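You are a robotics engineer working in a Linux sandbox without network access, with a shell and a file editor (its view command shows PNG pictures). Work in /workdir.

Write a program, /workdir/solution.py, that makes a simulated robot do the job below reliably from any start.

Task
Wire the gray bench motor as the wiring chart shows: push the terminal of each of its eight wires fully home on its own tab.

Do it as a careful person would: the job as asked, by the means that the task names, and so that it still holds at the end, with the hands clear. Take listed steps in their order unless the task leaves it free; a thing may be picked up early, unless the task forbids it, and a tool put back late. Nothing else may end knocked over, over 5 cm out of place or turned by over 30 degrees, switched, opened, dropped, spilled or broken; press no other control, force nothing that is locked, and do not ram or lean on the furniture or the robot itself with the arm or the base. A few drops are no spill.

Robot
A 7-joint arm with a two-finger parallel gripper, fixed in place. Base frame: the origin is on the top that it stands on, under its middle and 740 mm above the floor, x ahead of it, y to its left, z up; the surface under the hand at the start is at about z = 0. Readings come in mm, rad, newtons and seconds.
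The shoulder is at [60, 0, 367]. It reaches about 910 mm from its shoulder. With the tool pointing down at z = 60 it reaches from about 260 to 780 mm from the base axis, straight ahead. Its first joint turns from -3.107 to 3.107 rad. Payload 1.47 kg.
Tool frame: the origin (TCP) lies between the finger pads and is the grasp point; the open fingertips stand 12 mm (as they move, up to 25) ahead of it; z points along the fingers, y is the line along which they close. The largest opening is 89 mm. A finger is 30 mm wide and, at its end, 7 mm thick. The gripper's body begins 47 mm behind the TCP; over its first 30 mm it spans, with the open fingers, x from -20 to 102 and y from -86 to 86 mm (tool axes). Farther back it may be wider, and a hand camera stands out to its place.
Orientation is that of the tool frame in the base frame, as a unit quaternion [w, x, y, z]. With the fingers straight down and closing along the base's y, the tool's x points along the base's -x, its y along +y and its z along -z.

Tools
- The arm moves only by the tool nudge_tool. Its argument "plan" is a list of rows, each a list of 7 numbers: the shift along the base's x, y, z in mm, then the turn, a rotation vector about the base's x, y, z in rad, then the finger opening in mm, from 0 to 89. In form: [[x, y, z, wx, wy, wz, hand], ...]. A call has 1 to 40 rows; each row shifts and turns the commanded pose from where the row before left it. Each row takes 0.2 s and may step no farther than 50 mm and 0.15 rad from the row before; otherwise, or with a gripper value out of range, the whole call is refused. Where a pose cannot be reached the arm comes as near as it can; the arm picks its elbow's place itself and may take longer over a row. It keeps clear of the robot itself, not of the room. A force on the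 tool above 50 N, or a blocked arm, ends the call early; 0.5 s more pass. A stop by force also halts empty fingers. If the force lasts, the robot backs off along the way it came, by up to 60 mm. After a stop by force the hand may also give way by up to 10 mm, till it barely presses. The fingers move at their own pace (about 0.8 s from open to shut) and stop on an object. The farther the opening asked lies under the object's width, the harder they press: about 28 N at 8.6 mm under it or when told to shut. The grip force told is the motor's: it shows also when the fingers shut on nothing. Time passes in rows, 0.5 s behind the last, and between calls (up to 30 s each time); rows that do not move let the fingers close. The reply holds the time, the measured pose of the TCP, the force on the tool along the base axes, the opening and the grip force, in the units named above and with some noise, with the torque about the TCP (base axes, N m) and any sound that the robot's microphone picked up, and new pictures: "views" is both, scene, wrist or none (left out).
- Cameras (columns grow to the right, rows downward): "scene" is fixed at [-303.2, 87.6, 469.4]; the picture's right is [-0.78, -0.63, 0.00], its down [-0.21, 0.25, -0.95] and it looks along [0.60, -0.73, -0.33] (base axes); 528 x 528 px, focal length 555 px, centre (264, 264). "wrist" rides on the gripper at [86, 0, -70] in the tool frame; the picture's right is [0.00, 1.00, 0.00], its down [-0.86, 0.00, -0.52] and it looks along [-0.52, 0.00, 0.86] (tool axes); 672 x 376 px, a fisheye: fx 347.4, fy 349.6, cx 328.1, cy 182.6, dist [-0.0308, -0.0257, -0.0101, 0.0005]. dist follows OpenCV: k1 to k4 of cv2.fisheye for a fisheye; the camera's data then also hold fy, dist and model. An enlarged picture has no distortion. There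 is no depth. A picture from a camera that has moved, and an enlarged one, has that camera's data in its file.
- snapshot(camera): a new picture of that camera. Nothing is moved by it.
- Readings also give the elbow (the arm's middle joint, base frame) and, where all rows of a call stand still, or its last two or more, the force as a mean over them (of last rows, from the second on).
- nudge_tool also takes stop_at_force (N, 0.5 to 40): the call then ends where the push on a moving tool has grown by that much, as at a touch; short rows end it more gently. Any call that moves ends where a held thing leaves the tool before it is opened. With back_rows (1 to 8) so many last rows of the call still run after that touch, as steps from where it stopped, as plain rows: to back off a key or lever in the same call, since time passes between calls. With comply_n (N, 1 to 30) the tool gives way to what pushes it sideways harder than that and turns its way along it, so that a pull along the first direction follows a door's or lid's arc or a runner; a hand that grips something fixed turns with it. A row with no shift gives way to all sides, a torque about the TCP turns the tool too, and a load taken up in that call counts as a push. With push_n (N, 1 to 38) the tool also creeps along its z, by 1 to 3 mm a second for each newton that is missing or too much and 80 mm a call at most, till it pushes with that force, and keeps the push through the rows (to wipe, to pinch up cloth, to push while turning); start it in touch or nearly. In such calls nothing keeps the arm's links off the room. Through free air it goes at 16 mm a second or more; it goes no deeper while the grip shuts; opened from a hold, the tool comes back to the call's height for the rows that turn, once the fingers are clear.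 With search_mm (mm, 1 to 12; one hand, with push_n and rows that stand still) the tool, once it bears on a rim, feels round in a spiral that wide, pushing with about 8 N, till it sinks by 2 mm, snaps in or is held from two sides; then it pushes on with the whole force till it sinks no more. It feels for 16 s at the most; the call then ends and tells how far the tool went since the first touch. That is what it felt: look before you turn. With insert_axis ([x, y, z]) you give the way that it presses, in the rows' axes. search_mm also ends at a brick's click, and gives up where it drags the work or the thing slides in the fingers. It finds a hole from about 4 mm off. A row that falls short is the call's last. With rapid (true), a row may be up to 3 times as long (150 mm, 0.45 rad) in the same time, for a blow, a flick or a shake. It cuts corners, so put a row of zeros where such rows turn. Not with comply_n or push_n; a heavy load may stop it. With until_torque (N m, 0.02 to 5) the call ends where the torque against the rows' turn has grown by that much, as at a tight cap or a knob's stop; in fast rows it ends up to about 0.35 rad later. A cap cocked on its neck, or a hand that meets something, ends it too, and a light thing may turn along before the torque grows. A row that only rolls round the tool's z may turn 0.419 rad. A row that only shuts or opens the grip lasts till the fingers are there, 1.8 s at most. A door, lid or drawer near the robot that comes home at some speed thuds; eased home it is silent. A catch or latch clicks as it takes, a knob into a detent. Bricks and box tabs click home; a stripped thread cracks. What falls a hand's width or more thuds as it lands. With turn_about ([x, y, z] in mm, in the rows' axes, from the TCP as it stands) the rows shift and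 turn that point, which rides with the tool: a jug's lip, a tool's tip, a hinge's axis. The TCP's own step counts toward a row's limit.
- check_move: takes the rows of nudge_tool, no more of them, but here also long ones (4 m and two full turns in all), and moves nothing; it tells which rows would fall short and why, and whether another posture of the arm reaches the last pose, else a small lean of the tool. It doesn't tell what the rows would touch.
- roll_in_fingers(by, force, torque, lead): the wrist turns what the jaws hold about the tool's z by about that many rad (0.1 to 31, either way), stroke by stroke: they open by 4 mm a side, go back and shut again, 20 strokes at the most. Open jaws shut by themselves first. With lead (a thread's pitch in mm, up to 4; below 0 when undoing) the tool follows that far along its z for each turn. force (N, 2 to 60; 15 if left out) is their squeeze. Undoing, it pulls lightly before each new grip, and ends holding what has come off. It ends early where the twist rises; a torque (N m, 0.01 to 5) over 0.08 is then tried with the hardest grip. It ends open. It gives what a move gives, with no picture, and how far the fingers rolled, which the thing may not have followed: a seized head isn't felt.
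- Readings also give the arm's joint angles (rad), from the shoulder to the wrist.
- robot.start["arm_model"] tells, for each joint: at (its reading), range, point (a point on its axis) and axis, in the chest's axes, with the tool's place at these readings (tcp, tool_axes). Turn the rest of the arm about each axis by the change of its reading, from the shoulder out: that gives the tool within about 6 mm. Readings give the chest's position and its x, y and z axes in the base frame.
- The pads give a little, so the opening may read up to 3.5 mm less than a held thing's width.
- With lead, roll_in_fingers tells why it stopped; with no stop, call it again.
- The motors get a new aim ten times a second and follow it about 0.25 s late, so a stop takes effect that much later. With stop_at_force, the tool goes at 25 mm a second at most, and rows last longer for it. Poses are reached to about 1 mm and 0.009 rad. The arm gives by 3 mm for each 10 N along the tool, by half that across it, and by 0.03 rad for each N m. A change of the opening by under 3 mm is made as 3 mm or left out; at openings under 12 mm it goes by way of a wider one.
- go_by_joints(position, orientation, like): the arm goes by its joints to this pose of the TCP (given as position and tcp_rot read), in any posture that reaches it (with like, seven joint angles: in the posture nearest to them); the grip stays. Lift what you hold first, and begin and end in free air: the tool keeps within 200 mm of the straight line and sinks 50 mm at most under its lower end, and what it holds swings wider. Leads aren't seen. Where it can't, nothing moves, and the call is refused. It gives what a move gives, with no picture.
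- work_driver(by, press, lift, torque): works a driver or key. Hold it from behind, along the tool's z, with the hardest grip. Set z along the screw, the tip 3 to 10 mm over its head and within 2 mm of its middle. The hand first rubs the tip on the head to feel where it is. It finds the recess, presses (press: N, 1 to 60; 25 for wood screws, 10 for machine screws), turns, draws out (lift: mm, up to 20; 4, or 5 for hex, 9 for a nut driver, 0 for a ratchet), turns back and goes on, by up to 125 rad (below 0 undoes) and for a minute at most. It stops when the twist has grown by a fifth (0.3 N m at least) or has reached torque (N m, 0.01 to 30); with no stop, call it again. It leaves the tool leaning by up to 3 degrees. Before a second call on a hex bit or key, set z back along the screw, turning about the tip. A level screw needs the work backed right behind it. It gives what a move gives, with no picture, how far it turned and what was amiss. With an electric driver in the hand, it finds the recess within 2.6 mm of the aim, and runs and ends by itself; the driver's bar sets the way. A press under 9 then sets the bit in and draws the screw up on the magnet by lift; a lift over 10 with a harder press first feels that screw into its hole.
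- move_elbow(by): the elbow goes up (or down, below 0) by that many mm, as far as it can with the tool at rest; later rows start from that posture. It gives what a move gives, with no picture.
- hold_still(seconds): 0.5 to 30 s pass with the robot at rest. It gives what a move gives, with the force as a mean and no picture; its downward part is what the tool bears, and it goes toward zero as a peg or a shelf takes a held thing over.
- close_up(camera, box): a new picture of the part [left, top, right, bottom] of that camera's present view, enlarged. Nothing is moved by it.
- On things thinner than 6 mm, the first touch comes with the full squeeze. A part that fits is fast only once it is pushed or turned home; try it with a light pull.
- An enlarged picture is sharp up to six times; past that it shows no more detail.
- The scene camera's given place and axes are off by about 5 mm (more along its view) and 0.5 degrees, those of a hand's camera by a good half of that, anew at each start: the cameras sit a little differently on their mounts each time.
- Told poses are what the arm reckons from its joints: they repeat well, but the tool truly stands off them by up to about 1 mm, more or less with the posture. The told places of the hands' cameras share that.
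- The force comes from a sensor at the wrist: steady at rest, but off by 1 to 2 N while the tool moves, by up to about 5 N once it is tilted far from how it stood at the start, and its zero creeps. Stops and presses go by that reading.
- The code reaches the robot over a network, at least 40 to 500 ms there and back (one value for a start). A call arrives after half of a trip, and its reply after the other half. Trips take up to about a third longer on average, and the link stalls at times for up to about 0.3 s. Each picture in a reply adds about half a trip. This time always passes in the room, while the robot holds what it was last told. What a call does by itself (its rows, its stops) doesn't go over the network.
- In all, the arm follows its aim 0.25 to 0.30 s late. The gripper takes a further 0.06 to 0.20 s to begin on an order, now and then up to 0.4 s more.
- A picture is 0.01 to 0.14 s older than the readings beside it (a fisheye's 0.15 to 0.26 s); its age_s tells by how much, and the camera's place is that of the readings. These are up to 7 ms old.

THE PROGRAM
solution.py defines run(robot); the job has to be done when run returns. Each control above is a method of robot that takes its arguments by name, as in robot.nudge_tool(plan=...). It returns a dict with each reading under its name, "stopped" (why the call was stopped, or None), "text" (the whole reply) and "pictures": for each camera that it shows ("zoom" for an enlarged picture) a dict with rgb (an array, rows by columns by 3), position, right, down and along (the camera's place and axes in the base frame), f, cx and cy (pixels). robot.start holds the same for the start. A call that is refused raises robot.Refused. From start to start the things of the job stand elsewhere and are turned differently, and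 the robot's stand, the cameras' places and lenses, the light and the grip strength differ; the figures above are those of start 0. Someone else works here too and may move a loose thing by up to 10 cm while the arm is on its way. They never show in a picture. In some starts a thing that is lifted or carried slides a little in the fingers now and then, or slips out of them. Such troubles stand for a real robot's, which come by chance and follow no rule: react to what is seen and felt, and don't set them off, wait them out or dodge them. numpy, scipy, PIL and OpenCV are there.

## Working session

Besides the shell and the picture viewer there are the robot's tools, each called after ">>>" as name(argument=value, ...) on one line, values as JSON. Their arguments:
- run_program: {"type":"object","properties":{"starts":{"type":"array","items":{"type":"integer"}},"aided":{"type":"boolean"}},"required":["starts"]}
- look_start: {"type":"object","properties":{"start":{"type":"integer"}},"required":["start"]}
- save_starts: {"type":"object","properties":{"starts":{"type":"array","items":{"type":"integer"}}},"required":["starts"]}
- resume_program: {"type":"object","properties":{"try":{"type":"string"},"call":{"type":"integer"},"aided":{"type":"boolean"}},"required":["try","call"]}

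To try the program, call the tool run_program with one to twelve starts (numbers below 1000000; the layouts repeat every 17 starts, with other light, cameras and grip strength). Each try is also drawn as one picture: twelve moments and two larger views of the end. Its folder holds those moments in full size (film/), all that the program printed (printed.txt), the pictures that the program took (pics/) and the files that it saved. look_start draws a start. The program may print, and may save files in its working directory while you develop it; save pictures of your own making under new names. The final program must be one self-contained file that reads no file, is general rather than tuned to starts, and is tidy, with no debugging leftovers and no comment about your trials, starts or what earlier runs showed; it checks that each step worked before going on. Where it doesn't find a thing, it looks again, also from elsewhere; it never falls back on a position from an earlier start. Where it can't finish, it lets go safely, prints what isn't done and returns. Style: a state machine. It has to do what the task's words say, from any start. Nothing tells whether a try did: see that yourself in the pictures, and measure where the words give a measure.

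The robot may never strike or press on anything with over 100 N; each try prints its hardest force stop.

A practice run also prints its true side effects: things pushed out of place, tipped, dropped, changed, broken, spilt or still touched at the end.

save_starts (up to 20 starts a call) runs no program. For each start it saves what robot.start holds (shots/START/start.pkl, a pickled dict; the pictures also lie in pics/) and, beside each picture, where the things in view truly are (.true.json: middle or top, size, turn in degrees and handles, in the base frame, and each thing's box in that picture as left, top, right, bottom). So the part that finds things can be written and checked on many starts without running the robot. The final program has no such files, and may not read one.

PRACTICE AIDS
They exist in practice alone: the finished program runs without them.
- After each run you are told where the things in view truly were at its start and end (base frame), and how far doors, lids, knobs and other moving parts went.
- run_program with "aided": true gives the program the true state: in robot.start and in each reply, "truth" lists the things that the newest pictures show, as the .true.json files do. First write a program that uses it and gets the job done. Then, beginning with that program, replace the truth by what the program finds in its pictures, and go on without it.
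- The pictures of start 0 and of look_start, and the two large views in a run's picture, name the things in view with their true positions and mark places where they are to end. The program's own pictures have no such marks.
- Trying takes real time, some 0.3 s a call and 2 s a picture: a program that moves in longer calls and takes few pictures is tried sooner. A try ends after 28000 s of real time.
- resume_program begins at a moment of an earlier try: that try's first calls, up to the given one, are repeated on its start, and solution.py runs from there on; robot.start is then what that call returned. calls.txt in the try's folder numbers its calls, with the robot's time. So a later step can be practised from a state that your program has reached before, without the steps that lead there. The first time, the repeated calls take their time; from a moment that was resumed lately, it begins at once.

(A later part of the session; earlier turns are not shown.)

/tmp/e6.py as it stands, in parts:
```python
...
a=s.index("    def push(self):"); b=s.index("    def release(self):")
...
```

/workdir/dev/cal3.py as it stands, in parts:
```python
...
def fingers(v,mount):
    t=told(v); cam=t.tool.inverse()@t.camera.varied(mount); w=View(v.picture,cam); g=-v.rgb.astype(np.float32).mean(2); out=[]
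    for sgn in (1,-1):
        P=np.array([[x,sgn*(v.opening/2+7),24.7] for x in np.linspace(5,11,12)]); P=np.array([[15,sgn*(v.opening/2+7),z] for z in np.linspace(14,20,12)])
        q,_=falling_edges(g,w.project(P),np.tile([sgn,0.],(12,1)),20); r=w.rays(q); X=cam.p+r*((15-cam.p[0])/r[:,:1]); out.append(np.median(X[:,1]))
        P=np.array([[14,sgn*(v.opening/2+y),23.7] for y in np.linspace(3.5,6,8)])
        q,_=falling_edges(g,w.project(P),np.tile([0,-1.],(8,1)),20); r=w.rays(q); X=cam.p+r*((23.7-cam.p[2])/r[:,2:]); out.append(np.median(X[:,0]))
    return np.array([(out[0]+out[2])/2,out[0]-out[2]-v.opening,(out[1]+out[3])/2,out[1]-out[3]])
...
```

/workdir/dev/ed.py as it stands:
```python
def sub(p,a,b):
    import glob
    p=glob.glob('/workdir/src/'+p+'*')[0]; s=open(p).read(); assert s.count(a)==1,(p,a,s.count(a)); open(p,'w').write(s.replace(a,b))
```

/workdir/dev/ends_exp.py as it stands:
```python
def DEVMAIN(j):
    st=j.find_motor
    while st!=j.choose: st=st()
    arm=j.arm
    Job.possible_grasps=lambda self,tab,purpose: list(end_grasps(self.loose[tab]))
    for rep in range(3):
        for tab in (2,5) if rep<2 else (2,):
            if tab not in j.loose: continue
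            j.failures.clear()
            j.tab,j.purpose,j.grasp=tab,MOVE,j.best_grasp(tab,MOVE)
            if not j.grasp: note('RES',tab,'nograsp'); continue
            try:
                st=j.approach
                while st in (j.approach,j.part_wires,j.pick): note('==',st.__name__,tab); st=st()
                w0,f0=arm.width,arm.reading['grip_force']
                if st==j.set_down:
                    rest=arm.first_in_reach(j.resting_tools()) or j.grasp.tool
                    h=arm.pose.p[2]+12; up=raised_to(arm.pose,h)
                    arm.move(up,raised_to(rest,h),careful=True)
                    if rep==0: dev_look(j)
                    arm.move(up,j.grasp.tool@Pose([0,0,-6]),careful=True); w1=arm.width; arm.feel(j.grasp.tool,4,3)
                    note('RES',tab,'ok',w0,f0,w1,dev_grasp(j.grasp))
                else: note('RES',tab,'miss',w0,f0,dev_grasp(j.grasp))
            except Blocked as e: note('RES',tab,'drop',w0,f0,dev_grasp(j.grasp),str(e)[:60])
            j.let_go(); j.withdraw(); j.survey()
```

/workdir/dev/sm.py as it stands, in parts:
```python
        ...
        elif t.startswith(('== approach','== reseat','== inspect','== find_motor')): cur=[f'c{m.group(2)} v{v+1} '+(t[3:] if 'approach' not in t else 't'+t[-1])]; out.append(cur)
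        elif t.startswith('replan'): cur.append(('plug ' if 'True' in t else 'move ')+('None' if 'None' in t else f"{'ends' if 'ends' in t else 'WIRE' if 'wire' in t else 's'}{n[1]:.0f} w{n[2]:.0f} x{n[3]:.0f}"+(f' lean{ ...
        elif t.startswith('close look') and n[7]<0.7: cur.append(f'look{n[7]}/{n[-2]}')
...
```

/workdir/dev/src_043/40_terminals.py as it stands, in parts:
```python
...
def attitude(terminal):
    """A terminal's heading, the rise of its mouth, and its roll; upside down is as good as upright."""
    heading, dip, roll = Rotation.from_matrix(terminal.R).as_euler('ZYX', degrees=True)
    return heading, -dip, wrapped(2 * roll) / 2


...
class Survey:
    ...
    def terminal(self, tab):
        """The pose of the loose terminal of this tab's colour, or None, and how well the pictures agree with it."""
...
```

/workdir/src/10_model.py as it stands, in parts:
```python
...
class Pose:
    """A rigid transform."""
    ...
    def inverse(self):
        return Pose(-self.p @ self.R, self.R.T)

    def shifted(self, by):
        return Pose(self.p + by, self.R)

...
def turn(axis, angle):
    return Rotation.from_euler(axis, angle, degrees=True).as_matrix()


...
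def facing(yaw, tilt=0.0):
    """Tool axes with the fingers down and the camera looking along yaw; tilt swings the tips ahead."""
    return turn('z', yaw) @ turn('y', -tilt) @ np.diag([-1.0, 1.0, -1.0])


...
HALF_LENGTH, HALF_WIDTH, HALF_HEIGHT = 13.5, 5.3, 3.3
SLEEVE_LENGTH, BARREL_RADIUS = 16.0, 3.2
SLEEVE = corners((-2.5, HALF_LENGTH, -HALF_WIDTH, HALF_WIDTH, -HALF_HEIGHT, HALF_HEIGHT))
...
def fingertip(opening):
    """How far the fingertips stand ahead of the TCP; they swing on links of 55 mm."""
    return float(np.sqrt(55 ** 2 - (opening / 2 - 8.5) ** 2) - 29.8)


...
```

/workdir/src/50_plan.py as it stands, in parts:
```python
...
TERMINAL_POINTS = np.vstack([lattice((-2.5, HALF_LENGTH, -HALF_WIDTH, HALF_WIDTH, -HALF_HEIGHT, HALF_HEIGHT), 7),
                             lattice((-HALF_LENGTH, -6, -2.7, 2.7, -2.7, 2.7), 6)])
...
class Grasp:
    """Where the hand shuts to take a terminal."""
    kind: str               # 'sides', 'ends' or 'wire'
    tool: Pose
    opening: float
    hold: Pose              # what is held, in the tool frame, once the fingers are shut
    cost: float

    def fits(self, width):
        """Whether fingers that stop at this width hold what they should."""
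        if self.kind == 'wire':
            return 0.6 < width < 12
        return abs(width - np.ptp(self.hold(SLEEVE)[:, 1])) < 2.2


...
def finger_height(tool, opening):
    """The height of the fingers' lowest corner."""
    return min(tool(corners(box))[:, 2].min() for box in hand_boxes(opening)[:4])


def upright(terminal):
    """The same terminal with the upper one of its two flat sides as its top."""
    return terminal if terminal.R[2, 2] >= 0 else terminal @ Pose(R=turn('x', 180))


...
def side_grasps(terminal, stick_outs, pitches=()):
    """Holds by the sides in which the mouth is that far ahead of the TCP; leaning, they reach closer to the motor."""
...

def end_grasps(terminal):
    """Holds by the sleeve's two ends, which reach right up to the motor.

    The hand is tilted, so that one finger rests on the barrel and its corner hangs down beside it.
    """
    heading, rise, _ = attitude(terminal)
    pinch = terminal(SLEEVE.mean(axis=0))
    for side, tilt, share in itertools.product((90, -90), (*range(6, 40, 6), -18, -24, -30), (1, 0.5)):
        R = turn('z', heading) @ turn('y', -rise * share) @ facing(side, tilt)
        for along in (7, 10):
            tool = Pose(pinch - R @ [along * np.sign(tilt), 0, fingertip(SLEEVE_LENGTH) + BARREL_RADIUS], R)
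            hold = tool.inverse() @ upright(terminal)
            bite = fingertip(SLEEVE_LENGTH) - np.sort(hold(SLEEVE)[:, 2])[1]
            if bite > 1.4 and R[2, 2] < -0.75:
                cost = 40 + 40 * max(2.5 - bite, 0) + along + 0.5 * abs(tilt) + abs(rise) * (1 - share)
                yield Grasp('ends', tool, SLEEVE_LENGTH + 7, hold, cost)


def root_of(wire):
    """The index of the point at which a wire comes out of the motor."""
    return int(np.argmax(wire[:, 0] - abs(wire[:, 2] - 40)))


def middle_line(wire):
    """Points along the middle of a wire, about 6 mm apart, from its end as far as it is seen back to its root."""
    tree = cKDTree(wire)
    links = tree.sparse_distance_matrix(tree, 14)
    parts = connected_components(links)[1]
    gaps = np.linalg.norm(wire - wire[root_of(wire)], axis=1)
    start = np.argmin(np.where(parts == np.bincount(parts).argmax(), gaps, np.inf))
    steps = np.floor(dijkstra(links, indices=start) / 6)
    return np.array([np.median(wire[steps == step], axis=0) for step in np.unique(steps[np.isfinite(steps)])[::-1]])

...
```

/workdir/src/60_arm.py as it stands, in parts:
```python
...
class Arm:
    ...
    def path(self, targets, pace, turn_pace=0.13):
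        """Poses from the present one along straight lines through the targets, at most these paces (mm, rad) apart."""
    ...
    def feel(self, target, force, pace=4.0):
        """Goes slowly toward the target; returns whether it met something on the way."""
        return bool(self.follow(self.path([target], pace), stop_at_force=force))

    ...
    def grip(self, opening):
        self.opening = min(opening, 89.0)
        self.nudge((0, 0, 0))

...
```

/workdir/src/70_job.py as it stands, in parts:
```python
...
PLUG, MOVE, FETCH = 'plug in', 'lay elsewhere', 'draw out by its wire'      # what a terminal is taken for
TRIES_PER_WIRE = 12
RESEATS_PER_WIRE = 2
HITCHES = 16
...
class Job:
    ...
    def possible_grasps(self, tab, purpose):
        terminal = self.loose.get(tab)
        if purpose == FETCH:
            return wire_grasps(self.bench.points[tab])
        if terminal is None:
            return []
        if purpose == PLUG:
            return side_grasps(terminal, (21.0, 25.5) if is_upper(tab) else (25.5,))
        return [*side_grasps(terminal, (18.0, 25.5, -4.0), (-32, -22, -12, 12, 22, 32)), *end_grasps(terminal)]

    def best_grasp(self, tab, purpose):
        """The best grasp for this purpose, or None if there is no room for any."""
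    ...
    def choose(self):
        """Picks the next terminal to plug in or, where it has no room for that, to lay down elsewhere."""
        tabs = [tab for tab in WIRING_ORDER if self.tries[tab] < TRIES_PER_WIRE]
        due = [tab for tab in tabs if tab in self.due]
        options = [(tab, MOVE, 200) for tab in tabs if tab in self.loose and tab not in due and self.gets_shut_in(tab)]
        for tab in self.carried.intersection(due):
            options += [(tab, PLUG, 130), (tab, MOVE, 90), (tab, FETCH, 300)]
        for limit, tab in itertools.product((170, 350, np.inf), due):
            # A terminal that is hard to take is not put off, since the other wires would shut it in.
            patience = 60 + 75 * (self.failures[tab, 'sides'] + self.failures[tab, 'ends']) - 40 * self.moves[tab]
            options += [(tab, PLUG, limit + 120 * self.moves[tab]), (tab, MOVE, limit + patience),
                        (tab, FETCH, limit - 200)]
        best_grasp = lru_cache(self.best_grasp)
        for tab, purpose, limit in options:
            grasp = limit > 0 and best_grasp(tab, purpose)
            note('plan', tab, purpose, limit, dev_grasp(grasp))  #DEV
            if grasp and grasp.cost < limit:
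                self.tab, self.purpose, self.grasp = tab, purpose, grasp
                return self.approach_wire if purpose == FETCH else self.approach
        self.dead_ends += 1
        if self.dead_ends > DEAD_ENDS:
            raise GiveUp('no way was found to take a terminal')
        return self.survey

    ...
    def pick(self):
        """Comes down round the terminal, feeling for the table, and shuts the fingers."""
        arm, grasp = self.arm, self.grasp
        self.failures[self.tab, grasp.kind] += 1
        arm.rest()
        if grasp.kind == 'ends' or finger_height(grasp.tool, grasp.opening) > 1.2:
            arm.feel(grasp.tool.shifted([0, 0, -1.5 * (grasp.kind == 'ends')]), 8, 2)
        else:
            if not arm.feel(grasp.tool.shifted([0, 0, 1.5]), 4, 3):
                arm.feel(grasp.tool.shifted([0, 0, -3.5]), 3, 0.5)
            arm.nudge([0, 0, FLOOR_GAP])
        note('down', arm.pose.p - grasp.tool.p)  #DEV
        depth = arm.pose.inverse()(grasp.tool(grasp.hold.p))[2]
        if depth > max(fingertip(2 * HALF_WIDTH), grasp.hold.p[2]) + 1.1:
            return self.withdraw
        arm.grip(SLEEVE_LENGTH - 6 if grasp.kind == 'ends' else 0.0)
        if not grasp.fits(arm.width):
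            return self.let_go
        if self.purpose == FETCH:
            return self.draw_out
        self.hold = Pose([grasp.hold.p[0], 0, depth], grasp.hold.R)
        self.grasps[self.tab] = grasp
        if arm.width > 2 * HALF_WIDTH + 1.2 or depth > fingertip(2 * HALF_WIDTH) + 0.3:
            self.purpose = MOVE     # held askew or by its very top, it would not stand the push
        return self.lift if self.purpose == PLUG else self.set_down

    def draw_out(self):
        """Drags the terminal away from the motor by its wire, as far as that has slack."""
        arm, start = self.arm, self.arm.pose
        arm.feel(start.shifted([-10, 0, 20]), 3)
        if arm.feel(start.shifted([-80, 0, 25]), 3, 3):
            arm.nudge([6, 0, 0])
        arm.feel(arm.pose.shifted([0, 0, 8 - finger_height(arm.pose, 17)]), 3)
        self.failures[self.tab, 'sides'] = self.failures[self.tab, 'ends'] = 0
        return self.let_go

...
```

```bash
cd /workdir; grep -H RES runs/047*/log.txt | sed 's/runs.047_start//; s/.log.txt//' | cut -c1-170; grep -B6 -A3 "stopped in" runs/047_start405/log.txt | cut -c1-200 | head -50
```

```text
400:[80s c72] RES 2 drop 16.1 17.5 ('ends', 71, 23.0, [7.0, -5.5, 28.4], [0.58, -0.07]) stopped in row 5: the held thing left the tool; the commande
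400:[125s c105] RES 5 ok 16.1 17.4 16.1 ('ends', 71, 23.0, [7.0, 5.5, 28.4], [0.59, -0.03])
400:[170s c136] RES 2 ok 16.1 17.8 16.1 ('ends', 72, 23.0, [7.0, -5.5, 28.4], [0.58, -0.1])
400:[215s c167] RES 5 ok 16.1 17.3 16.1 ('ends', 71, 23.0, [7.0, 5.5, 28.4], [0.59, -0.02])
400:[262s c198] RES 2 ok 16.1 17.7 16.1 ('ends', 72, 23.0, [7.0, -5.5, 28.4], [0.57, -0.16])
405:[160s c89] RES 2 ok 15.8 17.5 15.8 ('ends', 71, 23.0, [7.0, -5.5, 28.4], [0.58, -0.07])
405:[217s c121] RES 5 ok 15.8 17.0 15.8 ('ends', 75, 23.0, [7.0, 5.5, 28.4], [0.59, 0.01])
405:[275s c152] RES 2 ok 15.8 14.2 15.8 ('ends', 71, 23.0, [7.0, -5.5, 28.4], [0.58, -0.1])
405:[325s c178] RES 5 miss 10.1 0.0 ('ends', 65, 23.0, [7.0, 5.5, 28.4], [0.41, -0.02])
405:[381s c208] RES 2 ok 15.8 17.9 15.8 ('ends', 72, 23.0, [7.0, -5.5, 28.4], [0.57, -0.15])
406:[80s c74] RES 2 ok 16.0 16.7 16.0 ('ends', 89, 23.0, [7.0, -5.5, 28.4], [0.5, -0.0])
406:[128s c106] RES 5 ok 16.0 17.7 16.0 ('ends', 71, 23.0, [7.0, 5.5, 28.4], [0.59, 0.05])
406:[171s c136] RES 2 ok 15.7 15.7 15.7 ('ends', 103, 23.0, [7.0, -5.5, 28.4], [0.57, -0.16])
406:[218s c166] RES 5 ok 16.0 16.5 16.0 ('ends', 71, 23.0, [7.0, 5.5, 28.4], [0.59, 0.05])
406:[263s c196] RES 2 ok 15.7 15.5 15.7 ('ends', 94, 23.0, [7.0, -5.5, 28.4], [0.57, -0.15])
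407:[84s c74] RES 2 ok 16.0 16.5 16.0 ('ends', 70, 23.0, [7.0, -5.5, 28.4], [0.59, 0.04])
407:[131s c106] RES 5 ok 16.0 16.5 16.0 ('ends', 75, 23.0, [7.0, 5.5, 28.4], [0.59, -0.05])
407:[177s c136] RES 2 ok 16.0 15.8 16.0 ('ends', 71, 23.0, [7.0, -5.5, 28.4], [0.57, -0.14])
407:[224s c166] RES 5 ok 16.0 17.3 16.0 ('ends', 71, 23.0, [7.0, 5.5, 28.4], [0.59, -0.04])
407:[270s c196] RES 2 ok 16.0 17.0 16.0 ('ends', 72, 23.0, [7.0, -5.5, 28.4], [0.52, -0.28])
409:[87s c74] RES 2 ok 16.0 16.5 16.0 ('ends', 102, 23.0, [7.0, -5.5, 28.4], [0.58, 0.07])
409:[132s c102] RES 5 drop 16.0 14.2 ('ends', 71, 23.0, [7.0, 5.5, 28.4], [0.59, -0.05]) stopped in row 7: the held thing left the tool; the commande
409:[184s c132] RES 2 ok 16.0 16.2 16.0 ('ends', 109, 23.0, [10.0, -5.5, 28.4], [0.59, 0.05])
409:[232s c162] RES 5 ok 16.0 15.2 16.0 ('ends', 74, 23.0, [10.0, 5.5, 28.4], [0.58, -0.1])
409:[287s c192] RES 2 ok 16.0 14.2 16.0 ('ends', 110, 23.0, [10.0, -5.5, 28.4], [0.59, 0.02])
410:[87s c70] RES 2 drop 16.0 18.4 ('ends', 70, 23.0, [7.0, -5.5, 28.4], [0.58, 0.08]) stopped in row 7: the held thing left the tool; the commande
410:[128s c95] RES 5 miss 23.6 0.8 ('ends', 74, 23.0, [7.0, 5.5, 28.4], [0.59, 0.01])
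410:[170s c120] RES 2 miss 23.2 0.1 ('ends', 74, 23.0, [7.0, -5.5, 28.4], [0.57, 0.15])
410:[227s c151] RES 5 ok 16.0 17.9 16.0 ('ends', 74, 23.0, [7.0, 5.5, 28.4], [0.59, 0.01])
410:[278s c181] RES 2 ok 16.0 18.3 16.0 ('ends', 74, 23.0, [7.0, -5.5, 28.4], [0.57, 0.15])
412:[101s c74] RES 2 ok 16.1 19.7 16.1 ('ends', 74, 23.0, [7.0, -5.5, 28.4], [0.59, 0.04])
412:[158s c107] RES 5 ok 16.1 16.4 16.1 ('ends', 71, 23.0, [7.0, 5.5, 28.4], [0.59, -0.04])
412:[222s c137] RES 2 ok 16.1 16.5 16.1 ('ends', 82, 23.0, [7.0, -5.5, 28.4], [0.59, -0.09])
412:[277s c167] RES 5 ok 16.1 19.7 16.1 ('ends', 71, 23.0, [7.0, 5.5, 28.4], [0.59, -0.03])
412:[328s c193] RES 2 miss 8.7 0.1 ('ends', 82, 23.0, [-7.0, 5.5, 28.4], [0.51, -0.16])
423:[89s c74] RES 2 ok 16.3 27.1 16.3 ('ends', 91, 23.0, [7.0, -5.5, 28.4], [0.5, -0.0])
423:[140s c106] RES 5 ok 16.1 23.1 16.1 ('ends', 71, 23.0, [7.0, 5.5, 28.4], [0.59, 0.05])
423:[188s c136] RES 2 ok 16.3 22.7 16.3 ('ends', 75, 23.0, [7.0, -5.5, 28.4], [0.58, -0.12])
423:[237s c167] RES 5 ok 16.1 22.8 16.1 ('ends', 70, 23.0, [7.0, 5.5, 28.4], [0.57, 0.16])
423:[286s c201] RES 2 ok 15.6 16.5 15.6 ('ends', 98, 23.0, [7.0, -5.5, 28.4], [0.59, -0.03])
424:[98s c74] RES 2 ok 16.1 23.2 16.1 ('ends', 71, 23.0, [7.0, -5.5, 28.4], [0.59, 0.05])
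424:[158s c107] RES 5 ok 16.1 18.8 16.1 ('ends', 77, 23.0, [7.0, 5.5, 28.4], [0.58, -0.06])
424:[214s c137] RES 2 ok 16.1 18.3 16.1 ('ends', 71, 23.0, [7.0, -5.5, 28.4], [0.57, -0.16])
424:[269s c167] RES 5 ok 16.1 22.1 16.1 ('ends', 70, 23.0, [7.0, 5.5, 28.4], [0.58, 0.1])
424:[325s c197] RES 2 ok 16.1 18.1 16.1 ('ends', 72, 23.0, [7.0, -5.5, 28.4], [0.47, -0.35])
429:[84s c74] RES 2 ok 15.9 15.3 15.9 ('ends', 74, 23.0, [7.0, -5.5, 28.4], [0.59, 0.04])
429:[135s c107] RES 5 ok 15.9 16.0 15.9 ('ends', 71, 23.0, [7.0, 5.5, 28.4], [0.59, -0.02])
429:[175s c135] RES 2 drop 14.9 11.9 ('ends', 89, 23.0, [7.0, -5.5, 28.4], [0.6, -0.07]) stopped in row 1: the held thing left the tool; the commande
429:[219s c165] RES 5 ok 15.9 15.9 15.9 ('ends', 71, 23.0, [7.0, 5.5, 28.4], [0.59, -0.02])
429:[270s c196] RES 2 ok 15.9 15.6 15.9 ('ends', 77, 23.0, [7.0, -5.5, 28.4], [0.5, -0.31])
[253s c144] replan 2 False ('ends', 71, 23.0, [7.0, -5.5, 28.4], [0.58, -0.1])
[253s c144] == part_wires 2
   c145 n11 w23 [-63.7 -29.5  40.4] yaw-9.9 tilt36.2 F [0.1 0.2 0.1] 23.0 0.1 j0.6,1.0,0.2,0.9  
[259s c145] == pick 2
   c147 n7 w23 [-57. -31.  30.] yaw-9.5 tilt36.1 F [0.  0.6 2.2] 23.0 0.0 j0.6,1.0,0.2,0.9  
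[263s c147] down [ 0.22 -0.09 -0.41]
   c148 n1 w10 [-58.4 -30.9  29.3] yaw-9.5 tilt36.1 F [-1.1  0.6  4.3] 15.8 14.2 j0.6,1.0,0.2,0.9  stopped in row 1: the force on the tool passed its limit at 50 N (the 
[264s c148] rest [-82.    6.    3.3] 76
   c150 n14 w10 [-99.    9.7  42.1] yaw-13.6 tilt35.9 F [0.  0.2 0. ] 15.8 16.1 j0.7,1.2,0.1,0.8  
   c151 n13 w10 [-60.3 -31.3  34.7] yaw-9.7 tilt36.0 F [0.1 0.2 0. ] 15.8 15.6 j0.6,1.0,0.2,0.9  
```

```bash
cd /workdir; grep -n -A1 "^148\b\|call 148\|^ *148" runs/047_start405/calls.txt | cut -c1-600; ls runs/047_start405 | grep -v pkl; for x in "410 86 97" "410 111 121" "405 168 179" "412 184 194"; do set -- $x; echo "# $1"; awk -v a=$2 -v b=$3 '{ if (match($0,/c[0-9]+/)) { n=substr($0,RSTART+1,RLENGTH-1)+0; if (n>=a && n<=b) print } }' runs/047_start$1/log.txt | grep -v "==\|view" | cut -c1-170; done; grep -h "n1 w10 " runs/047*/log.txt | sed 's/.*F //' | cut -c1-30 | tr '\n' ';'
```

```text
148:148 263.9 s nudge_tool
149-149 266.3 s check_move
calls.txt
film
film.png
log.txt
pics
printed.txt
solution.py
# 410
[103s c86] loose {2: (-47, -36, 3, 103, 0, 0), 3: (-83, -90, 3, 89, 0, 0), 1: (-109, -25, 3, 85, 0, 0), 0: (-149, -29, 3, 96, 0, 0), 5: (-50, 55, 3, -88, 0, 0), 4: (-108,
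   c88 n3 w23 [-136.8   46.   184.8] yaw2.3 tilt0.0 F [-0.1  0.1  0.3] 23.2 0.1 j-0.4,0.1,0.7,1.8  
   c89 n23 w23 [-97.9  49.4  81.2] yaw2.3 tilt36.0 F [ 0.1  0.6 -0.3] 23.2 0.0 j0.0,1.2,0.6,0.8  
[120s c91] close look [-49.33  55.56   3.3 ] -88.9 [0.82 0.22 0.  ] [0.82 0.8 ] free [-49.62  55.55   3.48] [-90.   1.  -3.] [0.82 0.8 ]
[120s c92] replan 5 False ('ends', 74, 23.0, [7.0, 5.5, 28.4], [0.59, 0.01])
   c93 n11 w23 [-67.3  48.8  40.3] yaw0.9 tilt35.9 F [ 0.3  0.3 -0.4] 23.2 0.0 j0.1,1.3,0.6,0.7  
   c95 n7 w23 [-61.   50.3  31.3] yaw0.9 tilt35.8 F [-2.4  2.5  4.8] 23.6 0.8 j0.1,1.3,0.6,0.7  
[128s c95] down [-0.77  0.43  0.89]
[128s c95] RES 5 miss 23.6 0.8 ('ends', 74, 23.0, [7.0, 5.5, 28.4], [0.59, 0.01])
   c96 n1 w24 [-60.9  50.3  31.3] yaw0.9 tilt35.9 F [-2.5  2.7  4.9] 23.6 1.2 j0.1,1.3,0.6,0.7  
# 410
[143s c111] loose {2: (-47, -36, 3, 103, 0, 0), 3: (-82, -90, 3, 88, 0, 0), 1: (-109, -25, 3, 87, 0, 0), 0: (-148, -29, 3, 98, 0, 0), 5: (-50, 55, 3, -88, 0, 0), 4: (-107
   c113 n3 w23 [-133.   -50.5  185.3] yaw12.7 tilt-0.1 F [ 0.2  0.3 -0. ] 23.2 0.1 j-0.4,0.2,0.9,1.5  
   c114 n23 w23 [-94.3 -40.4  79.3] yaw12.6 tilt36.1 F [ 0.5  0.9 -0.7] 23.2 0.0 j-0.0,0.9,0.9,0.9  
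[163s c116] close look [-45.29 -35.66   3.3 ] 104.3 [1.39 0.59 0.  ] [0.93 0.79] free [-46.65 -36.06   4.03] [104.  -0.   4.] [0.94 0.89]
[163s c117] replan 2 False ('ends', 74, 23.0, [7.0, -5.5, 28.4], [0.57, 0.15])
   c118 n11 w23 [-64.  -34.7  40.4] yaw14.1 tilt36.1 F [ 0.3  0.9 -0.5] 23.2 0.0 j0.0,0.9,0.8,0.9  
   c120 n7 w23 [-57.6 -35.   31.5] yaw14.4 tilt35.9 F [-1.9  0.9  2.8] 23.2 0.1 j0.0,0.9,0.8,0.9  
[170s c120] down [-0.29 -1.95  1.1 ]
[170s c120] RES 2 miss 23.2 0.1 ('ends', 74, 23.0, [7.0, -5.5, 28.4], [0.57, 0.15])
   c121 n1 w23 [-57.5 -34.8  31.6] yaw14.4 tilt35.9 F [-1.3  1.2  2.9] 23.2 0.1 j0.0,0.9,0.8,0.9  
# 405
[299s c168] loose {2: (-46, -37, 3, 71, 0, 0), 3: (-78, -57, 3, 86, 0, 0), 1: (-111, -43, 3, 94, 0, 0), 0: (-175, -91, 3, 85, 0, 0), 5: (-34, 67, 3, -87, 0, 0), 4: (-98, 
   c170 n4 w23 [-121.7   56.4  184.7] yaw3.2 tilt0.0 F [0.  0.4 0.1] 22.7 0.1 j-0.2,0.0,0.7,1.9  
   c171 n23 w23 [-80.1  58.7  81. ] yaw3.1 tilt35.8 F [ 0.3 -0.1  0.1] 22.7 0.1 j0.2,1.2,0.5,0.7  
[313s c173] close look [-33.74  66.51   3.3 ] -87.7 [ 0.06 -0.81 -0.  ] [0.66 0.74] free [-37.16  66.31   5.69] [-88.   2. -13.] [0.75 0.83]
[313s c174] replan 5 False ('ends', 65, 23.0, [7.0, 5.5, 28.4], [0.41, -0.02])
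   c175 n15 w23 [-45.8  61.8  46.2] yaw3.1 tilt24.2 F [0.3 0.2 0.1] 22.7 0.1 j0.3,1.2,0.2,0.9  
   c177 n7 w23 [-41.7  61.5  32.7] yaw3.1 tilt24.2 F [0.2 0.1 0.1] 22.7 0.1 j0.3,1.2,0.2,0.8  
[323s c177] down [ 0.41 -0.21 -1.97]
   c178 n1 w10 [-42.   61.7  32.8] yaw3.0 tilt24.2 F [0.2 0.2 0.2] 10.1 0.0 j0.3,1.2,0.2,0.8  
[325s c178] RES 5 miss 10.1 0.0 ('ends', 65, 23.0, [7.0, 5.5, 28.4], [0.41, -0.02])
   c179 n1 w17 [-42.   61.7  32.7] yaw3.0 tilt24.2 F [0.2 0.1 0.1] 16.9 0.1 j0.3,1.2,0.2,0.8  
# 412
   c185 n19 w23 [-103.5  -64.9  185.7] yaw133.2 tilt-0.0 F [-0.4  0.3 -0.1] 22.8 0.1 j-0.0,0.0,0.8,-0.5  
   c186 n21 w23 [-70.8 -77.8  87.1] yaw133.1 tilt-29.3 F [0.5 0.9 0.1] 22.8 0.0 j0.6,0.7,0.2,-1.3  
[318s c188] close look [-33.66 -92.56   3.3 ] 52.5 [-0.29  1.68 -2.79] [0.93 0.43] free [-33.95 -93.09   7.5 ] [52. 13. -2.] [0.93 0.79]
[318s c189] replan 2 False ('ends', 82, 23.0, [-7.0, 5.5, 28.4], [0.51, -0.16])
   c190 n12 w23 [-46.6 -87.1  46.3] yaw134.9 tilt-29.2 F [0.5 1.  0.6] 22.8 0.1 j0.5,0.6,0.2,-1.3  
   c192 n7 w23 [-41.3 -89.4  35.1] yaw134.9 tilt-29.2 F [0.5 1.1 0.9] 22.8 0.2 j0.5,0.6,0.2,-1.4  
[326s c192] down [-0.37 -0.62 -1.01]
   c193 n1 w10 [-41.2 -89.2  35. ] yaw134.8 tilt-29.1 F [0.5 0.9 0.7] 8.7 0.1 j0.5,0.6,0.2,-1.4  stopped in row 1: the held thing left the tool; the commanded pose is 
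[328s c193] RES 2 miss 8.7 0.1 ('ends', 82, 23.0, [-7.0, 5.5, 28.4], [0.51, -0.16])
   c194 n1 w17 [-41.4 -89.3  35. ] yaw134.8 tilt-29.1 F [0.4 0.8 0.6] 16.3 0.0 j0.5,0.6,0.2,-1.4  
[-1.1 -0.8  2.4] 16.1 17.5 j0.;[-0.7  1.   3.6] 16.1 17.4 j0.;[-0.9 -0.5  3. ] 16.1 17.8 j0.;[-0.8  1.3  3.8] 16.1 17.3 j0.;[-0.5 -0.5  2.3] 16.1 17.7 j0.;[-0.4  0.   2.3] 15.8 17.5 j0.;[-1.2  1.   3.2] 15.8 17.0 j0.;[-1.1  0.6  4.3] 15.8 14.2 j0.;[0.2 0.2 0.2] 10.1 0.0 j0.3,1.;[-0.9  0.3  1.5] 15.8 17.9 j0.;[-1.3  0.7  2.8] 16.0 16.7 j0.;[-1.7  1.2  3.4] 16.0 17.7 j0.;[-0.7  0.1  0.3] 15.7 15.7 j0.;[-1.1  0.3  3. ] 16.0 16.5 j0.;[-0.3 -0.2  0.3] 15.7 15.5 j0.;[-1.2 -0.1  0.5] 16.0 16.5 j0.;[-1.8  1.4  1.7] 16.0 16.5 j0.;[-1.   0.   0.6] 16.0 15.8 j0.;[-1.9  1.8  1.5] 16.0 17.3 j0.;[-2.1  0.7  2.2] 16.0 17.0 j0.;[-0.6  0.   0.6] 16.0 16.5 j0.;[-1.2  1.1  4.1] 16.0 14.2 j0.;[-0.9 -0.2  3.3] 16.0 16.2 j0.;[-1.8  1.6  5.9] 16.0 15.2 j0.;[-0.3 -0.5  2.4] 16.0 14.2 j0.;[-0.8  0.2  3.1] 16.0 18.4 j0.;[-1.3  1.7  3.4] 16.0 17.9 j0.;[-1.   0.5  3.2] 16.0 18.3 j0.;[-1.3  0.3  4.2] 16.1 19.7 j0.;[-0.   1.4  2.5] 16.1 16.4 j0.;[0.3 1.1 1. ] 16.1 16.5 j0.4,0;[-1.   2.4  4.2] 16.1 19.7 j0.;[0.5 0.9 0.7] 8.7 0.1 j0.5,0.6;[-0.8  0.7  3.3] 16.3 27.1 j0.;[-1.3  1.8  3.3] 16.1 23.1 j0.;[-1.2  0.7  2.4] 16.3 22.7 j0.;[-1.6  1.5  3.3] 16.1 22.8 j0.;[-0.2  0.6  1. ] 15.6 16.5 j0.;[-1.4 -0.2  1.9] 16.1 23.2 j0.;[-1.5  0.3  2.7] 16.1 18.8 j0.;[-0.7 -0.3  0.2] 16.1 18.3 j0.;[-2.   0.3  2.6] 16.1 22.1 j0.;[-0.5 -0.3  0.1] 16.1 18.1 j0.;[-0.9  0.2  2.2] 15.9 15.3 j0.;[-0.2  0.1  0.4] 15.9 16.0 j0.;[-0.5  0.1 -0.4] 14.9 11.9 j0.;[-0.5 -0.  -0.2] 15.9 15.9 j0.;[-1.4 -0.1  1.9] 15.9 15.6 j0.;
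```

```bash
cd /workdir; cp solution.py /tmp/sol_keep.py; cat > solution.py <<'E'
def run(robot):
    r=robot.nudge_tool(plan=[[0,0,0,0,0,0,10]]); print(r['text'][:900])
E
cat runs/047_start405/printed.txt | head
```

```text
(no output)
```

>>> resume_program(try="047_start405", call=147, aided=true)

```text
start 405: the program ran to its end; ended at 264 s after 1 calls; force stops 1, the hardest at 50 N; side effects: wm end red is still touched; picture: runs/048_start405/film.png
truly, at the start (base frame, mm): white motor wire middle [331.0, -341.0, 12.0]; white spade terminal middle [325.0, -389.0, 3.0], turned -180.0 degrees; black motor wire middle [298.0, -331.0, 9.0]; black spade terminal middle [253.0, -400.0, 3.0], turned -175.0 degrees; green motor wire middle [277.0, -312.0, 8.0]; green spade terminal middle [212.0, -393.0, 3.0], turned -179.0 degrees; red motor wire middle [318.0, -538.0, 13.0]; red spade terminal middle [311.0, -493.0, 3.0], turned -8.0 degrees; orange motor wire middle [312.0, -564.0, 10.0]; orange spade terminal middle [281.0, -514.0, 3.0], turned -3.0 degrees; brown motor wire middle [295.0, -571.0, 8.0]; brown spade terminal middle [248.0, -499.0, 3.0], turned 5.0 degrees; blue motor wire middle [278.0, -598.0, 7.0]; blue spade terminal middle [217.0, -527.0, 3.0], turned -2.0 degrees; yellow motor wire middle [263.0, -622.0, 6.0]; yellow spade terminal middle [184.0, -547.0, 3.0], turned -5.0 degrees
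truly, at the end (base frame, mm): white motor wire middle [331.0, -342.0, 12.0]; white spade terminal middle [325.0, -389.0, 3.0], turned -178.0 degrees; black motor wire middle [312.0, -322.0, 9.0]; black spade terminal middle [260.0, -382.0, 3.0], turned 173.0 degrees; green motor wire middle [286.0, -312.0, 8.0]; green spade terminal middle [212.0, -393.0, 3.0], turned 176.0 degrees; red motor wire middle [319.0, -539.0, 13.0]; red spade terminal middle [312.0, -494.0, 3.0], turned -11.0 degrees; orange motor wire middle [312.0, -564.0, 10.0]; orange spade terminal middle [281.0, -514.0, 3.0], turned -3.0 degrees; brown motor wire middle [295.0, -571.0, 8.0]; brown spade terminal middle [248.0, -499.0, 3.0], turned 5.0 degrees; blue motor wire middle [278.0, -598.0, 7.0]; blue spade terminal middle [217.0, -527.0, 3.0], turned -2.0 degrees; yellow motor wire middle [263.0, -622.0, 6.0]; bench motor cord middle [451.0, -209.0, 13.0]
time_s: 263.9
position: [301.2, -486.0, 29.1]
tcp_rot: [0.309, 0.076, 0.948, -0.026]
ft_force: [0.2, 0.4, 0.5]
mean force: [-1.15, 0.6, 4.3]
ft_torque: [-0.07, -0.02, 0.01]
width: 15.8
grip_force: 13.8
joint angles: [-1.747, 0.855, 0.571, 2.032, 0.993, 0.202, 0.941]
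elbow: [44.0, -251.1, 526.1]
joints allow a turn about the tool's z of: [2.269, -5.585]
chest position: [0.1, -0.0, 367.0]
chest axes: [[1.0, 0.0, 0.0], [0.0, 1.0, 0.0], [0.0, 0.0, 1.0]]
stops so far: 1, the hardest at 50 N
stopped in row 1: the force on the tool passed its limit at 50 N (the readings are from after the stop); the commanded pose is now the measured one
```

```bash
cd /workdir; cat > solution.py <<'E'
def run(robot):
    def show(r): print(r['position'], r['ft_force'], r.get('mean force'), r['ft_torque'], r['width'], r['grip_force'], r['stopped'])
    show(robot.start)
    robot.close_up(camera='wrist', box=[260,130,400,260])
    for w in (20,17,14,10):
        show(robot.nudge_tool(plan=[[0,0,0,0,0,0,w]]))
    robot.close_up(camera='wrist', box=[260,130,400,260])
E
ls dev/final_043.py dev/src_043; diff -r src dev/src_043 | grep -c '^[<>]'
```

```text
dev/final_043.py

dev/src_043:
10_model.py
20_motor.py
30_colours.py
40_terminals.py
50_plan.py
60_arm.py
70_job.py
90_run.py
85
```

>>> resume_program(try="047_start405", call=147, aided=true)

```text
start 405: the program ran to its end; ended at 271 s after 6 calls; force stops 0; side effects: wm end red is still touched; picture: runs/049_start405/film.png
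truly, at the start (base frame, mm): white motor wire middle [331.0, -341.0, 12.0]; white spade terminal middle [325.0, -389.0, 3.0], turned -180.0 degrees; black motor wire middle [298.0, -331.0, 9.0]; black spade terminal middle [253.0, -400.0, 3.0], turned -175.0 degrees; green motor wire middle [277.0, -312.0, 8.0]; green spade terminal middle [212.0, -393.0, 3.0], turned -179.0 degrees; red motor wire middle [318.0, -538.0, 13.0]; red spade terminal middle [311.0, -493.0, 3.0], turned -8.0 degrees; orange motor wire middle [312.0, -564.0, 10.0]; orange spade terminal middle [281.0, -514.0, 3.0], turned -3.0 degrees; brown motor wire middle [295.0, -571.0, 8.0]; brown spade terminal middle [248.0, -499.0, 3.0], turned 5.0 degrees; blue motor wire middle [278.0, -598.0, 7.0]; blue spade terminal middle [217.0, -527.0, 3.0], turned -2.0 degrees; yellow motor wire middle [263.0, -622.0, 6.0]; yellow spade terminal middle [184.0, -547.0, 3.0], turned -5.0 degrees
truly, at the end (base frame, mm): white motor wire middle [331.0, -342.0, 12.0]; white spade terminal middle [325.0, -389.0, 3.0], turned -178.0 degrees; black motor wire middle [312.0, -322.0, 9.0]; black spade terminal middle [260.0, -382.0, 3.0], turned 173.0 degrees; green motor wire middle [286.0, -312.0, 8.0]; green spade terminal middle [212.0, -393.0, 3.0], turned 176.0 degrees; red motor wire middle [319.0, -538.0, 13.0]; red spade terminal middle [314.0, -493.0, 3.0], turned -10.0 degrees; orange motor wire middle [312.0, -564.0, 10.0]; orange spade terminal middle [281.0, -514.0, 3.0], turned -3.0 degrees; brown motor wire middle [295.0, -571.0, 8.0]; brown spade terminal middle [248.0, -499.0, 3.0], turned 5.0 degrees; blue motor wire middle [278.0, -598.0, 7.0]; blue spade terminal middle [217.0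, -527.0, 3.0], turned -2.0 degrees; yellow motor wire middle [263.0, -622.0, 6.0]; bench motor cord middle [451.0, -209.0, 13.0]
[303.1, -486.1, 29.5] [0.0, 0.6, 2.2] None [-0.1, -0.01, 0.0] 23.0 0.0 None
[302.0, -486.6, 29.2] [-0.9, -0.7, 2.3] [-0.54, -0.47, 2.44] [-0.16, -0.02, -0.03] 20.5 0.7 None
[303.1, -485.9, 29.7] [0.0, 0.2, 1.9] [-0.43, -0.39, 2.23] [-0.09, -0.02, 0.01] 16.6 0.1 None
[302.8, -485.6, 29.4] [-0.7, 1.5, 3.0] [-0.53, 1.2, 2.9] [-0.07, -0.03, 0.0] 15.8 6.1 None
[302.8, -485.5, 29.4] [0.1, 0.1, 0.6] [-0.01, 0.42, 1.29] [-0.07, -0.02, 0.01] 15.8 15.9 None
```

```bash
cd /workdir; cat > solution.py <<'E'
def run(robot):
    def show(t,r): print(t, r['position'], r.get('mean force'), r['width'], r['grip_force'], r['stopped'])
    for k,dz in enumerate((1.0,0,0,-0.5,0,0,-0.5,0,0,-0.5,0,0,-0.5,0,0)):
        r=robot.nudge_tool(plan=[[0,(-1)**k*(1.5 if k else 0.75),dz,0,0,0,23],[0,0,0,0,0,0,23],[0,0,0,0,0,0,23]]); f=r.get('mean force')
        show((dz,f),robot.nudge_tool(plan=[[0,0,0,0,0,0,10]]))
        robot.nudge_tool(plan=[[0,0,0,0,0,0,23]])
E
ls runs/049_start405/pics; python - <<'E'
import cv2,glob,numpy as np
f=sorted(glob.glob('/workdir/runs/049_start405/pics/*zoom*.png'))
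print(f)
cv2.imwrite('/workdir/v/a.png',np.hstack([cv2.resize(cv2.imread(x),(700,650)) for x in f[-2:]]))
E
```

```text
179_zoom.json
179_zoom.png
184_zoom.json
184_zoom.png
['/workdir/runs/049_start405/pics/179_zoom.png', '/workdir/runs/049_start405/pics/184_zoom.png']
```

>>> resume_program(try="047_start405", call=147, aided=true)

```text
start 405: the program ran to its end; ended at 333 s after 45 calls; force stops 0; side effects: none; picture: runs/050_start405/film.png
truly, at the start (base frame, mm): white motor wire middle [331.0, -341.0, 12.0]; white spade terminal middle [325.0, -389.0, 3.0], turned -180.0 degrees; black motor wire middle [298.0, -331.0, 9.0]; black spade terminal middle [253.0, -400.0, 3.0], turned -175.0 degrees; green motor wire middle [277.0, -312.0, 8.0]; green spade terminal middle [212.0, -393.0, 3.0], turned -179.0 degrees; red motor wire middle [318.0, -538.0, 13.0]; red spade terminal middle [311.0, -493.0, 3.0], turned -8.0 degrees; orange motor wire middle [312.0, -564.0, 10.0]; orange spade terminal middle [281.0, -514.0, 3.0], turned -3.0 degrees; brown motor wire middle [295.0, -571.0, 8.0]; brown spade terminal middle [248.0, -499.0, 3.0], turned 5.0 degrees; blue motor wire middle [278.0, -598.0, 7.0]; blue spade terminal middle [217.0, -527.0, 3.0], turned -2.0 degrees; yellow motor wire middle [263.0, -622.0, 6.0]; yellow spade terminal middle [184.0, -547.0, 3.0], turned -5.0 degrees
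truly, at the end (base frame, mm): white motor wire middle [331.0, -342.0, 12.0]; white spade terminal middle [325.0, -389.0, 3.0], turned -178.0 degrees; black motor wire middle [312.0, -322.0, 9.0]; black spade terminal middle [260.0, -382.0, 3.0], turned 173.0 degrees; green motor wire middle [286.0, -312.0, 8.0]; green spade terminal middle [212.0, -393.0, 3.0], turned 176.0 degrees; red motor wire middle [318.0, -536.0, 13.0]; red spade terminal middle [318.0, -491.0, 3.0], turned -21.0 degrees; orange motor wire middle [312.0, -564.0, 10.0]; orange spade terminal middle [281.0, -514.0, 3.0], turned -3.0 degrees; brown motor wire middle [295.0, -571.0, 8.0]; brown spade terminal middle [248.0, -499.0, 3.0], turned 5.0 degrees; blue motor wire middle [278.0, -598.0, 7.0]; blue spade terminal middle [217.0, -527.0, 3.0], turned -2.0 degrees; yellow motor wire middle [263.0, -622.0, 6.0]; bench motor cord middle [451.0, -209.0, 13.0]
(1.0, [0.06, 0.16, 0.14]) [303.1, -485.1, 30.0] [-0.07, -0.12, 0.59] 15.8 16.0 None
(0, [0.05, 0.14, -0.06]) [302.5, -486.2, 29.8] [0.04, 0.17, -0.08] 15.8 16.5 None
(0, [0.01, 0.2, 0.05]) [303.2, -485.3, 29.7] [0.0, 0.15, 0.23] 15.5 16.2 None
(-0.5, [0.11, 0.07, 0.04]) [302.4, -486.5, 29.7] [0.1, 0.07, 0.04] 15.5 14.0 None
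(0, [0.09, 0.0, 0.07]) [302.9, -485.2, 29.8] [-0.02, -0.19, 0.51] 15.5 14.5 None
(0, [0.07, 0.03, 0.08]) [302.2, -486.8, 29.9] [-0.61, 0.1, 1.23] 9.4 0.6 None
(-0.5, [-0.01, 0.22, 0.14]) [302.2, -485.1, 29.0] [-0.01, 0.23, 0.15] 10.1 0.0 None
(0, [0.01, 0.35, 0.43]) [302.6, -486.9, 29.4] [-0.18, 0.81, 1.19] 10.1 0.6 None
(0, [0.08, 0.15, 0.11]) [302.8, -484.9, 29.4] [0.1, -0.03, 0.19] 10.1 0.5 None
(-0.5, [0.15, 0.68, 1.96]) [302.6, -486.0, 29.0] [-0.36, 0.72, 2.33] 9.4 0.1 None
(0, [0.74, -0.88, 2.19]) [302.6, -484.8, 28.8] [0.19, 0.9, 3.94] 10.1 0.1 None
(0, [0.23, 0.18, 0.21]) [302.7, -486.2, 28.8] [-0.25, 1.08, 2.3] 9.7 0.2 None
(-0.5, [0.86, -0.88, 2.26]) [302.3, -484.6, 28.8] [-0.18, 0.95, 4.03] 9.4 0.0 None
(0, [-0.83, 1.35, 2.93]) [303.3, -486.1, 28.8] [-0.38, 1.51, 2.98] 8.3 0.0 None
(0, [0.74, -0.5, 2.56]) [302.6, -484.6, 28.9] [0.34, 0.33, 3.4] 9.4 0.6 None
```

View /workdir/v/a.png

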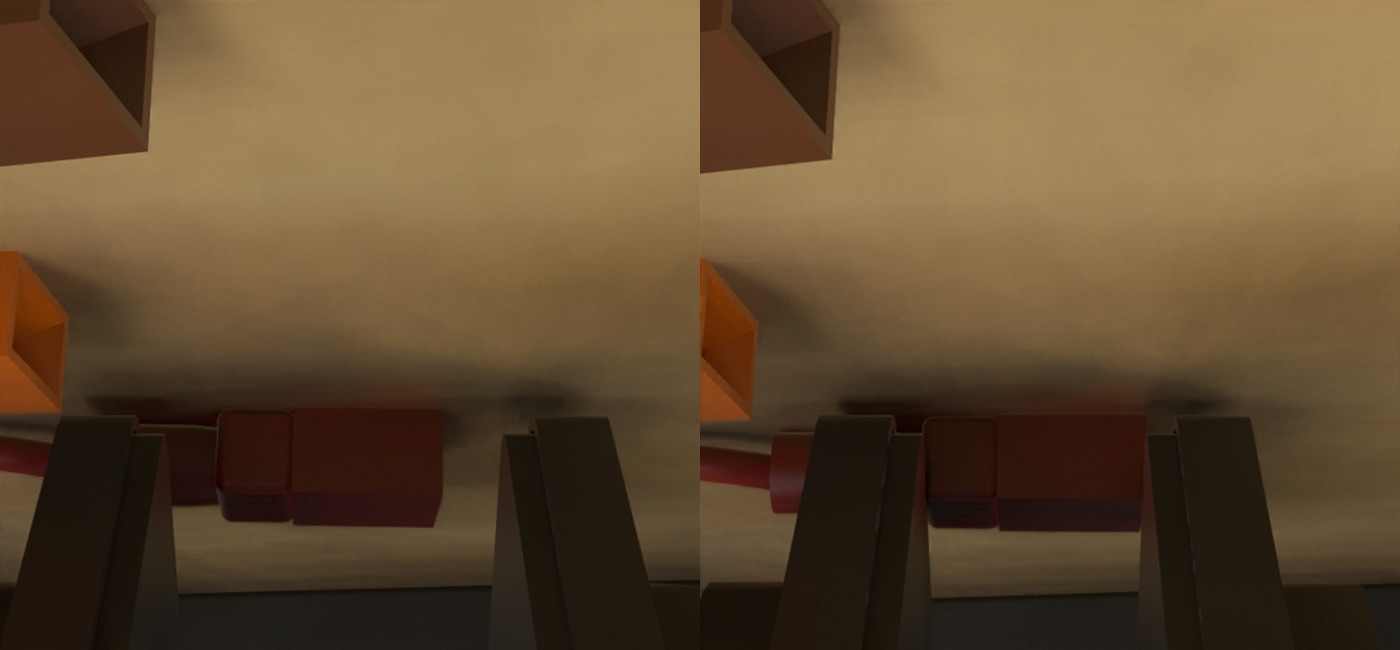

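```bash
cd /workdir; python - <<'E'
import sys; sys.path.insert(0,'dev')
from ed import sub
s=open('src/50_plan.py').read()
a=s.index('def end_grasps'); b=s.index('def root_of')
sub('50',s[a:b],'''def end_grasps(terminal):
    """Holds from mouth to barrel, just above the wire; tilted back, they reach close to the motor."""
    heading, rise, _ = attitude(terminal)
    pinch = terminal.p - [0, 0, 1.1 + HALF_LENGTH * abs(terminal.R[2, 0])]
    for yaw in (heading + 90, heading - 90) if abs(rise) < 20 else ():
        for tilt, along in ((3, 0), (-4, -7), (12, 10), (18, 10.5), (24, 11), (30, 11), (-12, -10)):
            R = facing(yaw, tilt)
            tool = Pose(pinch - R @ [along, 0, fingertip(2 * HALF_LENGTH)], R)
            tool = tool.shifted([0, 0, max(0.2 - finger_height(tool, 2 * HALF_LENGTH), 0)])
            cost = 50 + 0.6 * abs(tilt) + 7 * max(tilt - 18, 0) + 8 * max(rise, 0)
            yield Grasp('ends', tool, 35.0, tool.inverse() @ upright(terminal), cost)


def sleeve_grasps(terminal):
    """Holds by the two ends of the sleeve, which reach right up to the motor.

    The hand is tilted far back, so that one finger passes over the barrel with its corner hanging down beside it.
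    """
    heading, rise, _ = attitude(terminal)
    pinch = terminal(SLEEVE.mean(axis=0))
    for side, tilt, share in itertools.product((90, -90), (18, 24, 30, 36, -24, -30), (1, 0.5)):
        R = turn('z', heading) @ turn('y', -rise * share) @ facing(side, tilt)
        for along in (7, 10):
            tool = Pose(pinch - R @ [along * np.sign(tilt), 0, fingertip(SLEEVE_LENGTH) + BARREL_RADIUS], R)
            hold = tool.inverse() @ upright(terminal)
            bite = fingertip(SLEEVE_LENGTH) - np.sort(hold(SLEEVE)[:, 2])[1]
            if bite > 1.4 and R[2, 2] < -0.75:
                cost = 45 + 40 * max(2.5 - bite, 0) + along + 0.5 * abs(tilt) + abs(rise) * (1 - share)
                yield Grasp('sleeve', tool, SLEEVE_LENGTH + 7, hold, cost)


''')
sub('50',"""        return abs(width - np.ptp(self.hold(SLEEVE)[:, 1])) < 2.2
""","""        return abs(width - np.ptp(self.hold(TERMINAL_POINTS if self.kind == 'ends' else SLEEVE)[:, 1])) < 2.2

    @property
    def squeeze(self):
        \"\"\"The opening to ask for; holds by the ends have little bite, and squeezed hard they would spring off.\"\"\"
        return {'ends': 2 * HALF_LENGTH - 5, 'sleeve': SLEEVE_LENGTH - 6}.get(self.kind, 0.0)
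""")
sub('50',"# 'sides', 'ends' or 'wire'","# 'sides', 'ends', 'sleeve' or 'wire'")
sub('70',"""        return [*side_grasps(terminal, (18.0, 25.5, -4.0), (-32, -22, -12, 12, 22, 32)), *end_grasps(terminal)]
""","""        return [*side_grasps(terminal, (18.0, 25.5, -4.0), (-32, -22, -12, 12, 22, 32)),
                *end_grasps(terminal), *sleeve_grasps(terminal)]
""")
sub('70','''"""Comes down round the terminal, feeling for the table, and shuts the fingers."""''','''"""Comes down round the terminal, feeling for what lies under the fingers, and shuts them."""''')
sub('70','''        if grasp.kind == 'ends' or finger_height(grasp.tool, grasp.opening) > 1.2:
            arm.feel(grasp.tool.shifted([0, 0, -1.5 * (grasp.kind == 'ends')]), 8, 2)
        else:
''','''        if grasp.kind == 'ends':
            # Bearing down a little keeps the wire from lifting a finger over the barrel.
            arm.feel(grasp.tool.shifted([0, 0, -1.2]), 8, 2)
        elif grasp.kind != 'sleeve' and finger_height(grasp.tool, grasp.opening) > 1.2:
            arm.feel(grasp.tool, 8, 2)
        else:
''')
sub('70',"if depth > max(fingertip(2 * HALF_WIDTH), grasp.hold.p[2]) + 1.1:","if depth > max(fingertip(2 * HALF_WIDTH) + 1.1, grasp.hold.p[2] + 2.5 * (grasp.kind == 'sleeve')):")
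sub('70',"arm.grip(SLEEVE_LENGTH - 6 if grasp.kind == 'ends' else 0.0)","arm.grip(grasp.squeeze)")
sub('70',"""            patience = 60 + 75 * (self.failures[tab, 'sides'] + self.failures[tab, 'ends']) - 40 * self.moves[tab]
            options += [(tab, PLUG, limit + 120 * self.moves[tab]), (tab, MOVE, limit + patience),
                        (tab, FETCH, limit - 200)]
""","""            misses = sum(self.failures[tab, kind] for kind in TERMINAL_GRASPS)
            options += [(tab, PLUG, limit + 120 * self.moves[tab]), (tab, FETCH, 100 * (misses - 1)),
                        (tab, MOVE, limit + 60 + 75 * misses - 40 * self.moves[tab]),
                        (tab, FETCH, limit - 200 + 150 * misses)]
""")
s=open('src/70_job.py').read()
s=s.replace("        self.failures[self.tab, 'sides'] = self.failures[self.tab, 'ends'] = 0\n","        self.forget_misses()\n")
open('src/70_job.py','w').write(s)
sub('70','''    def draw_out(self):
''','''    def forget_misses(self):
        """Where a terminal has been moved to, each way of taking it is worth a new try."""
        for kind in TERMINAL_GRASPS:
            self.failures[self.tab, kind] = 0

    def draw_out(self):
''')
sub('70',"TRIES_PER_WIRE = 12\n","TERMINAL_GRASPS = 'sides', 'ends', 'sleeve'\nTRIES_PER_WIRE = 16\n")
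E
sed -i 's/list(end_grasps(/list(sleeve_grasps(/' dev/ends_exp.py
sed -i "s/'ends' if 'ends' in t else/'ends' if 'ends' in t else 'SLV' if 'sleeve' in t else/" dev/sm.py
dev/build.sh dev dev/ends_exp.py; python -c "
for L in range(17): print(L,[s for s in range(440,510) if s%17==L])"
```

```text
1826 solution.py
0 [442, 459, 476, 493]
1 [443, 460, 477, 494]
2 [444, 461, 478, 495]
3 [445, 462, 479, 496]
4 [446, 463, 480, 497]
5 [447, 464, 481, 498]
6 [448, 465, 482, 499]
7 [449, 466, 483, 500]
8 [450, 467, 484, 501]
9 [451, 468, 485, 502]
10 [452, 469, 486, 503]
11 [453, 470, 487, 504]
12 [454, 471, 488, 505]
13 [455, 472, 489, 506]
14 [456, 473, 490, 507]
15 [440, 457, 474, 491, 508]
16 [441, 458, 475, 492, 509]
```

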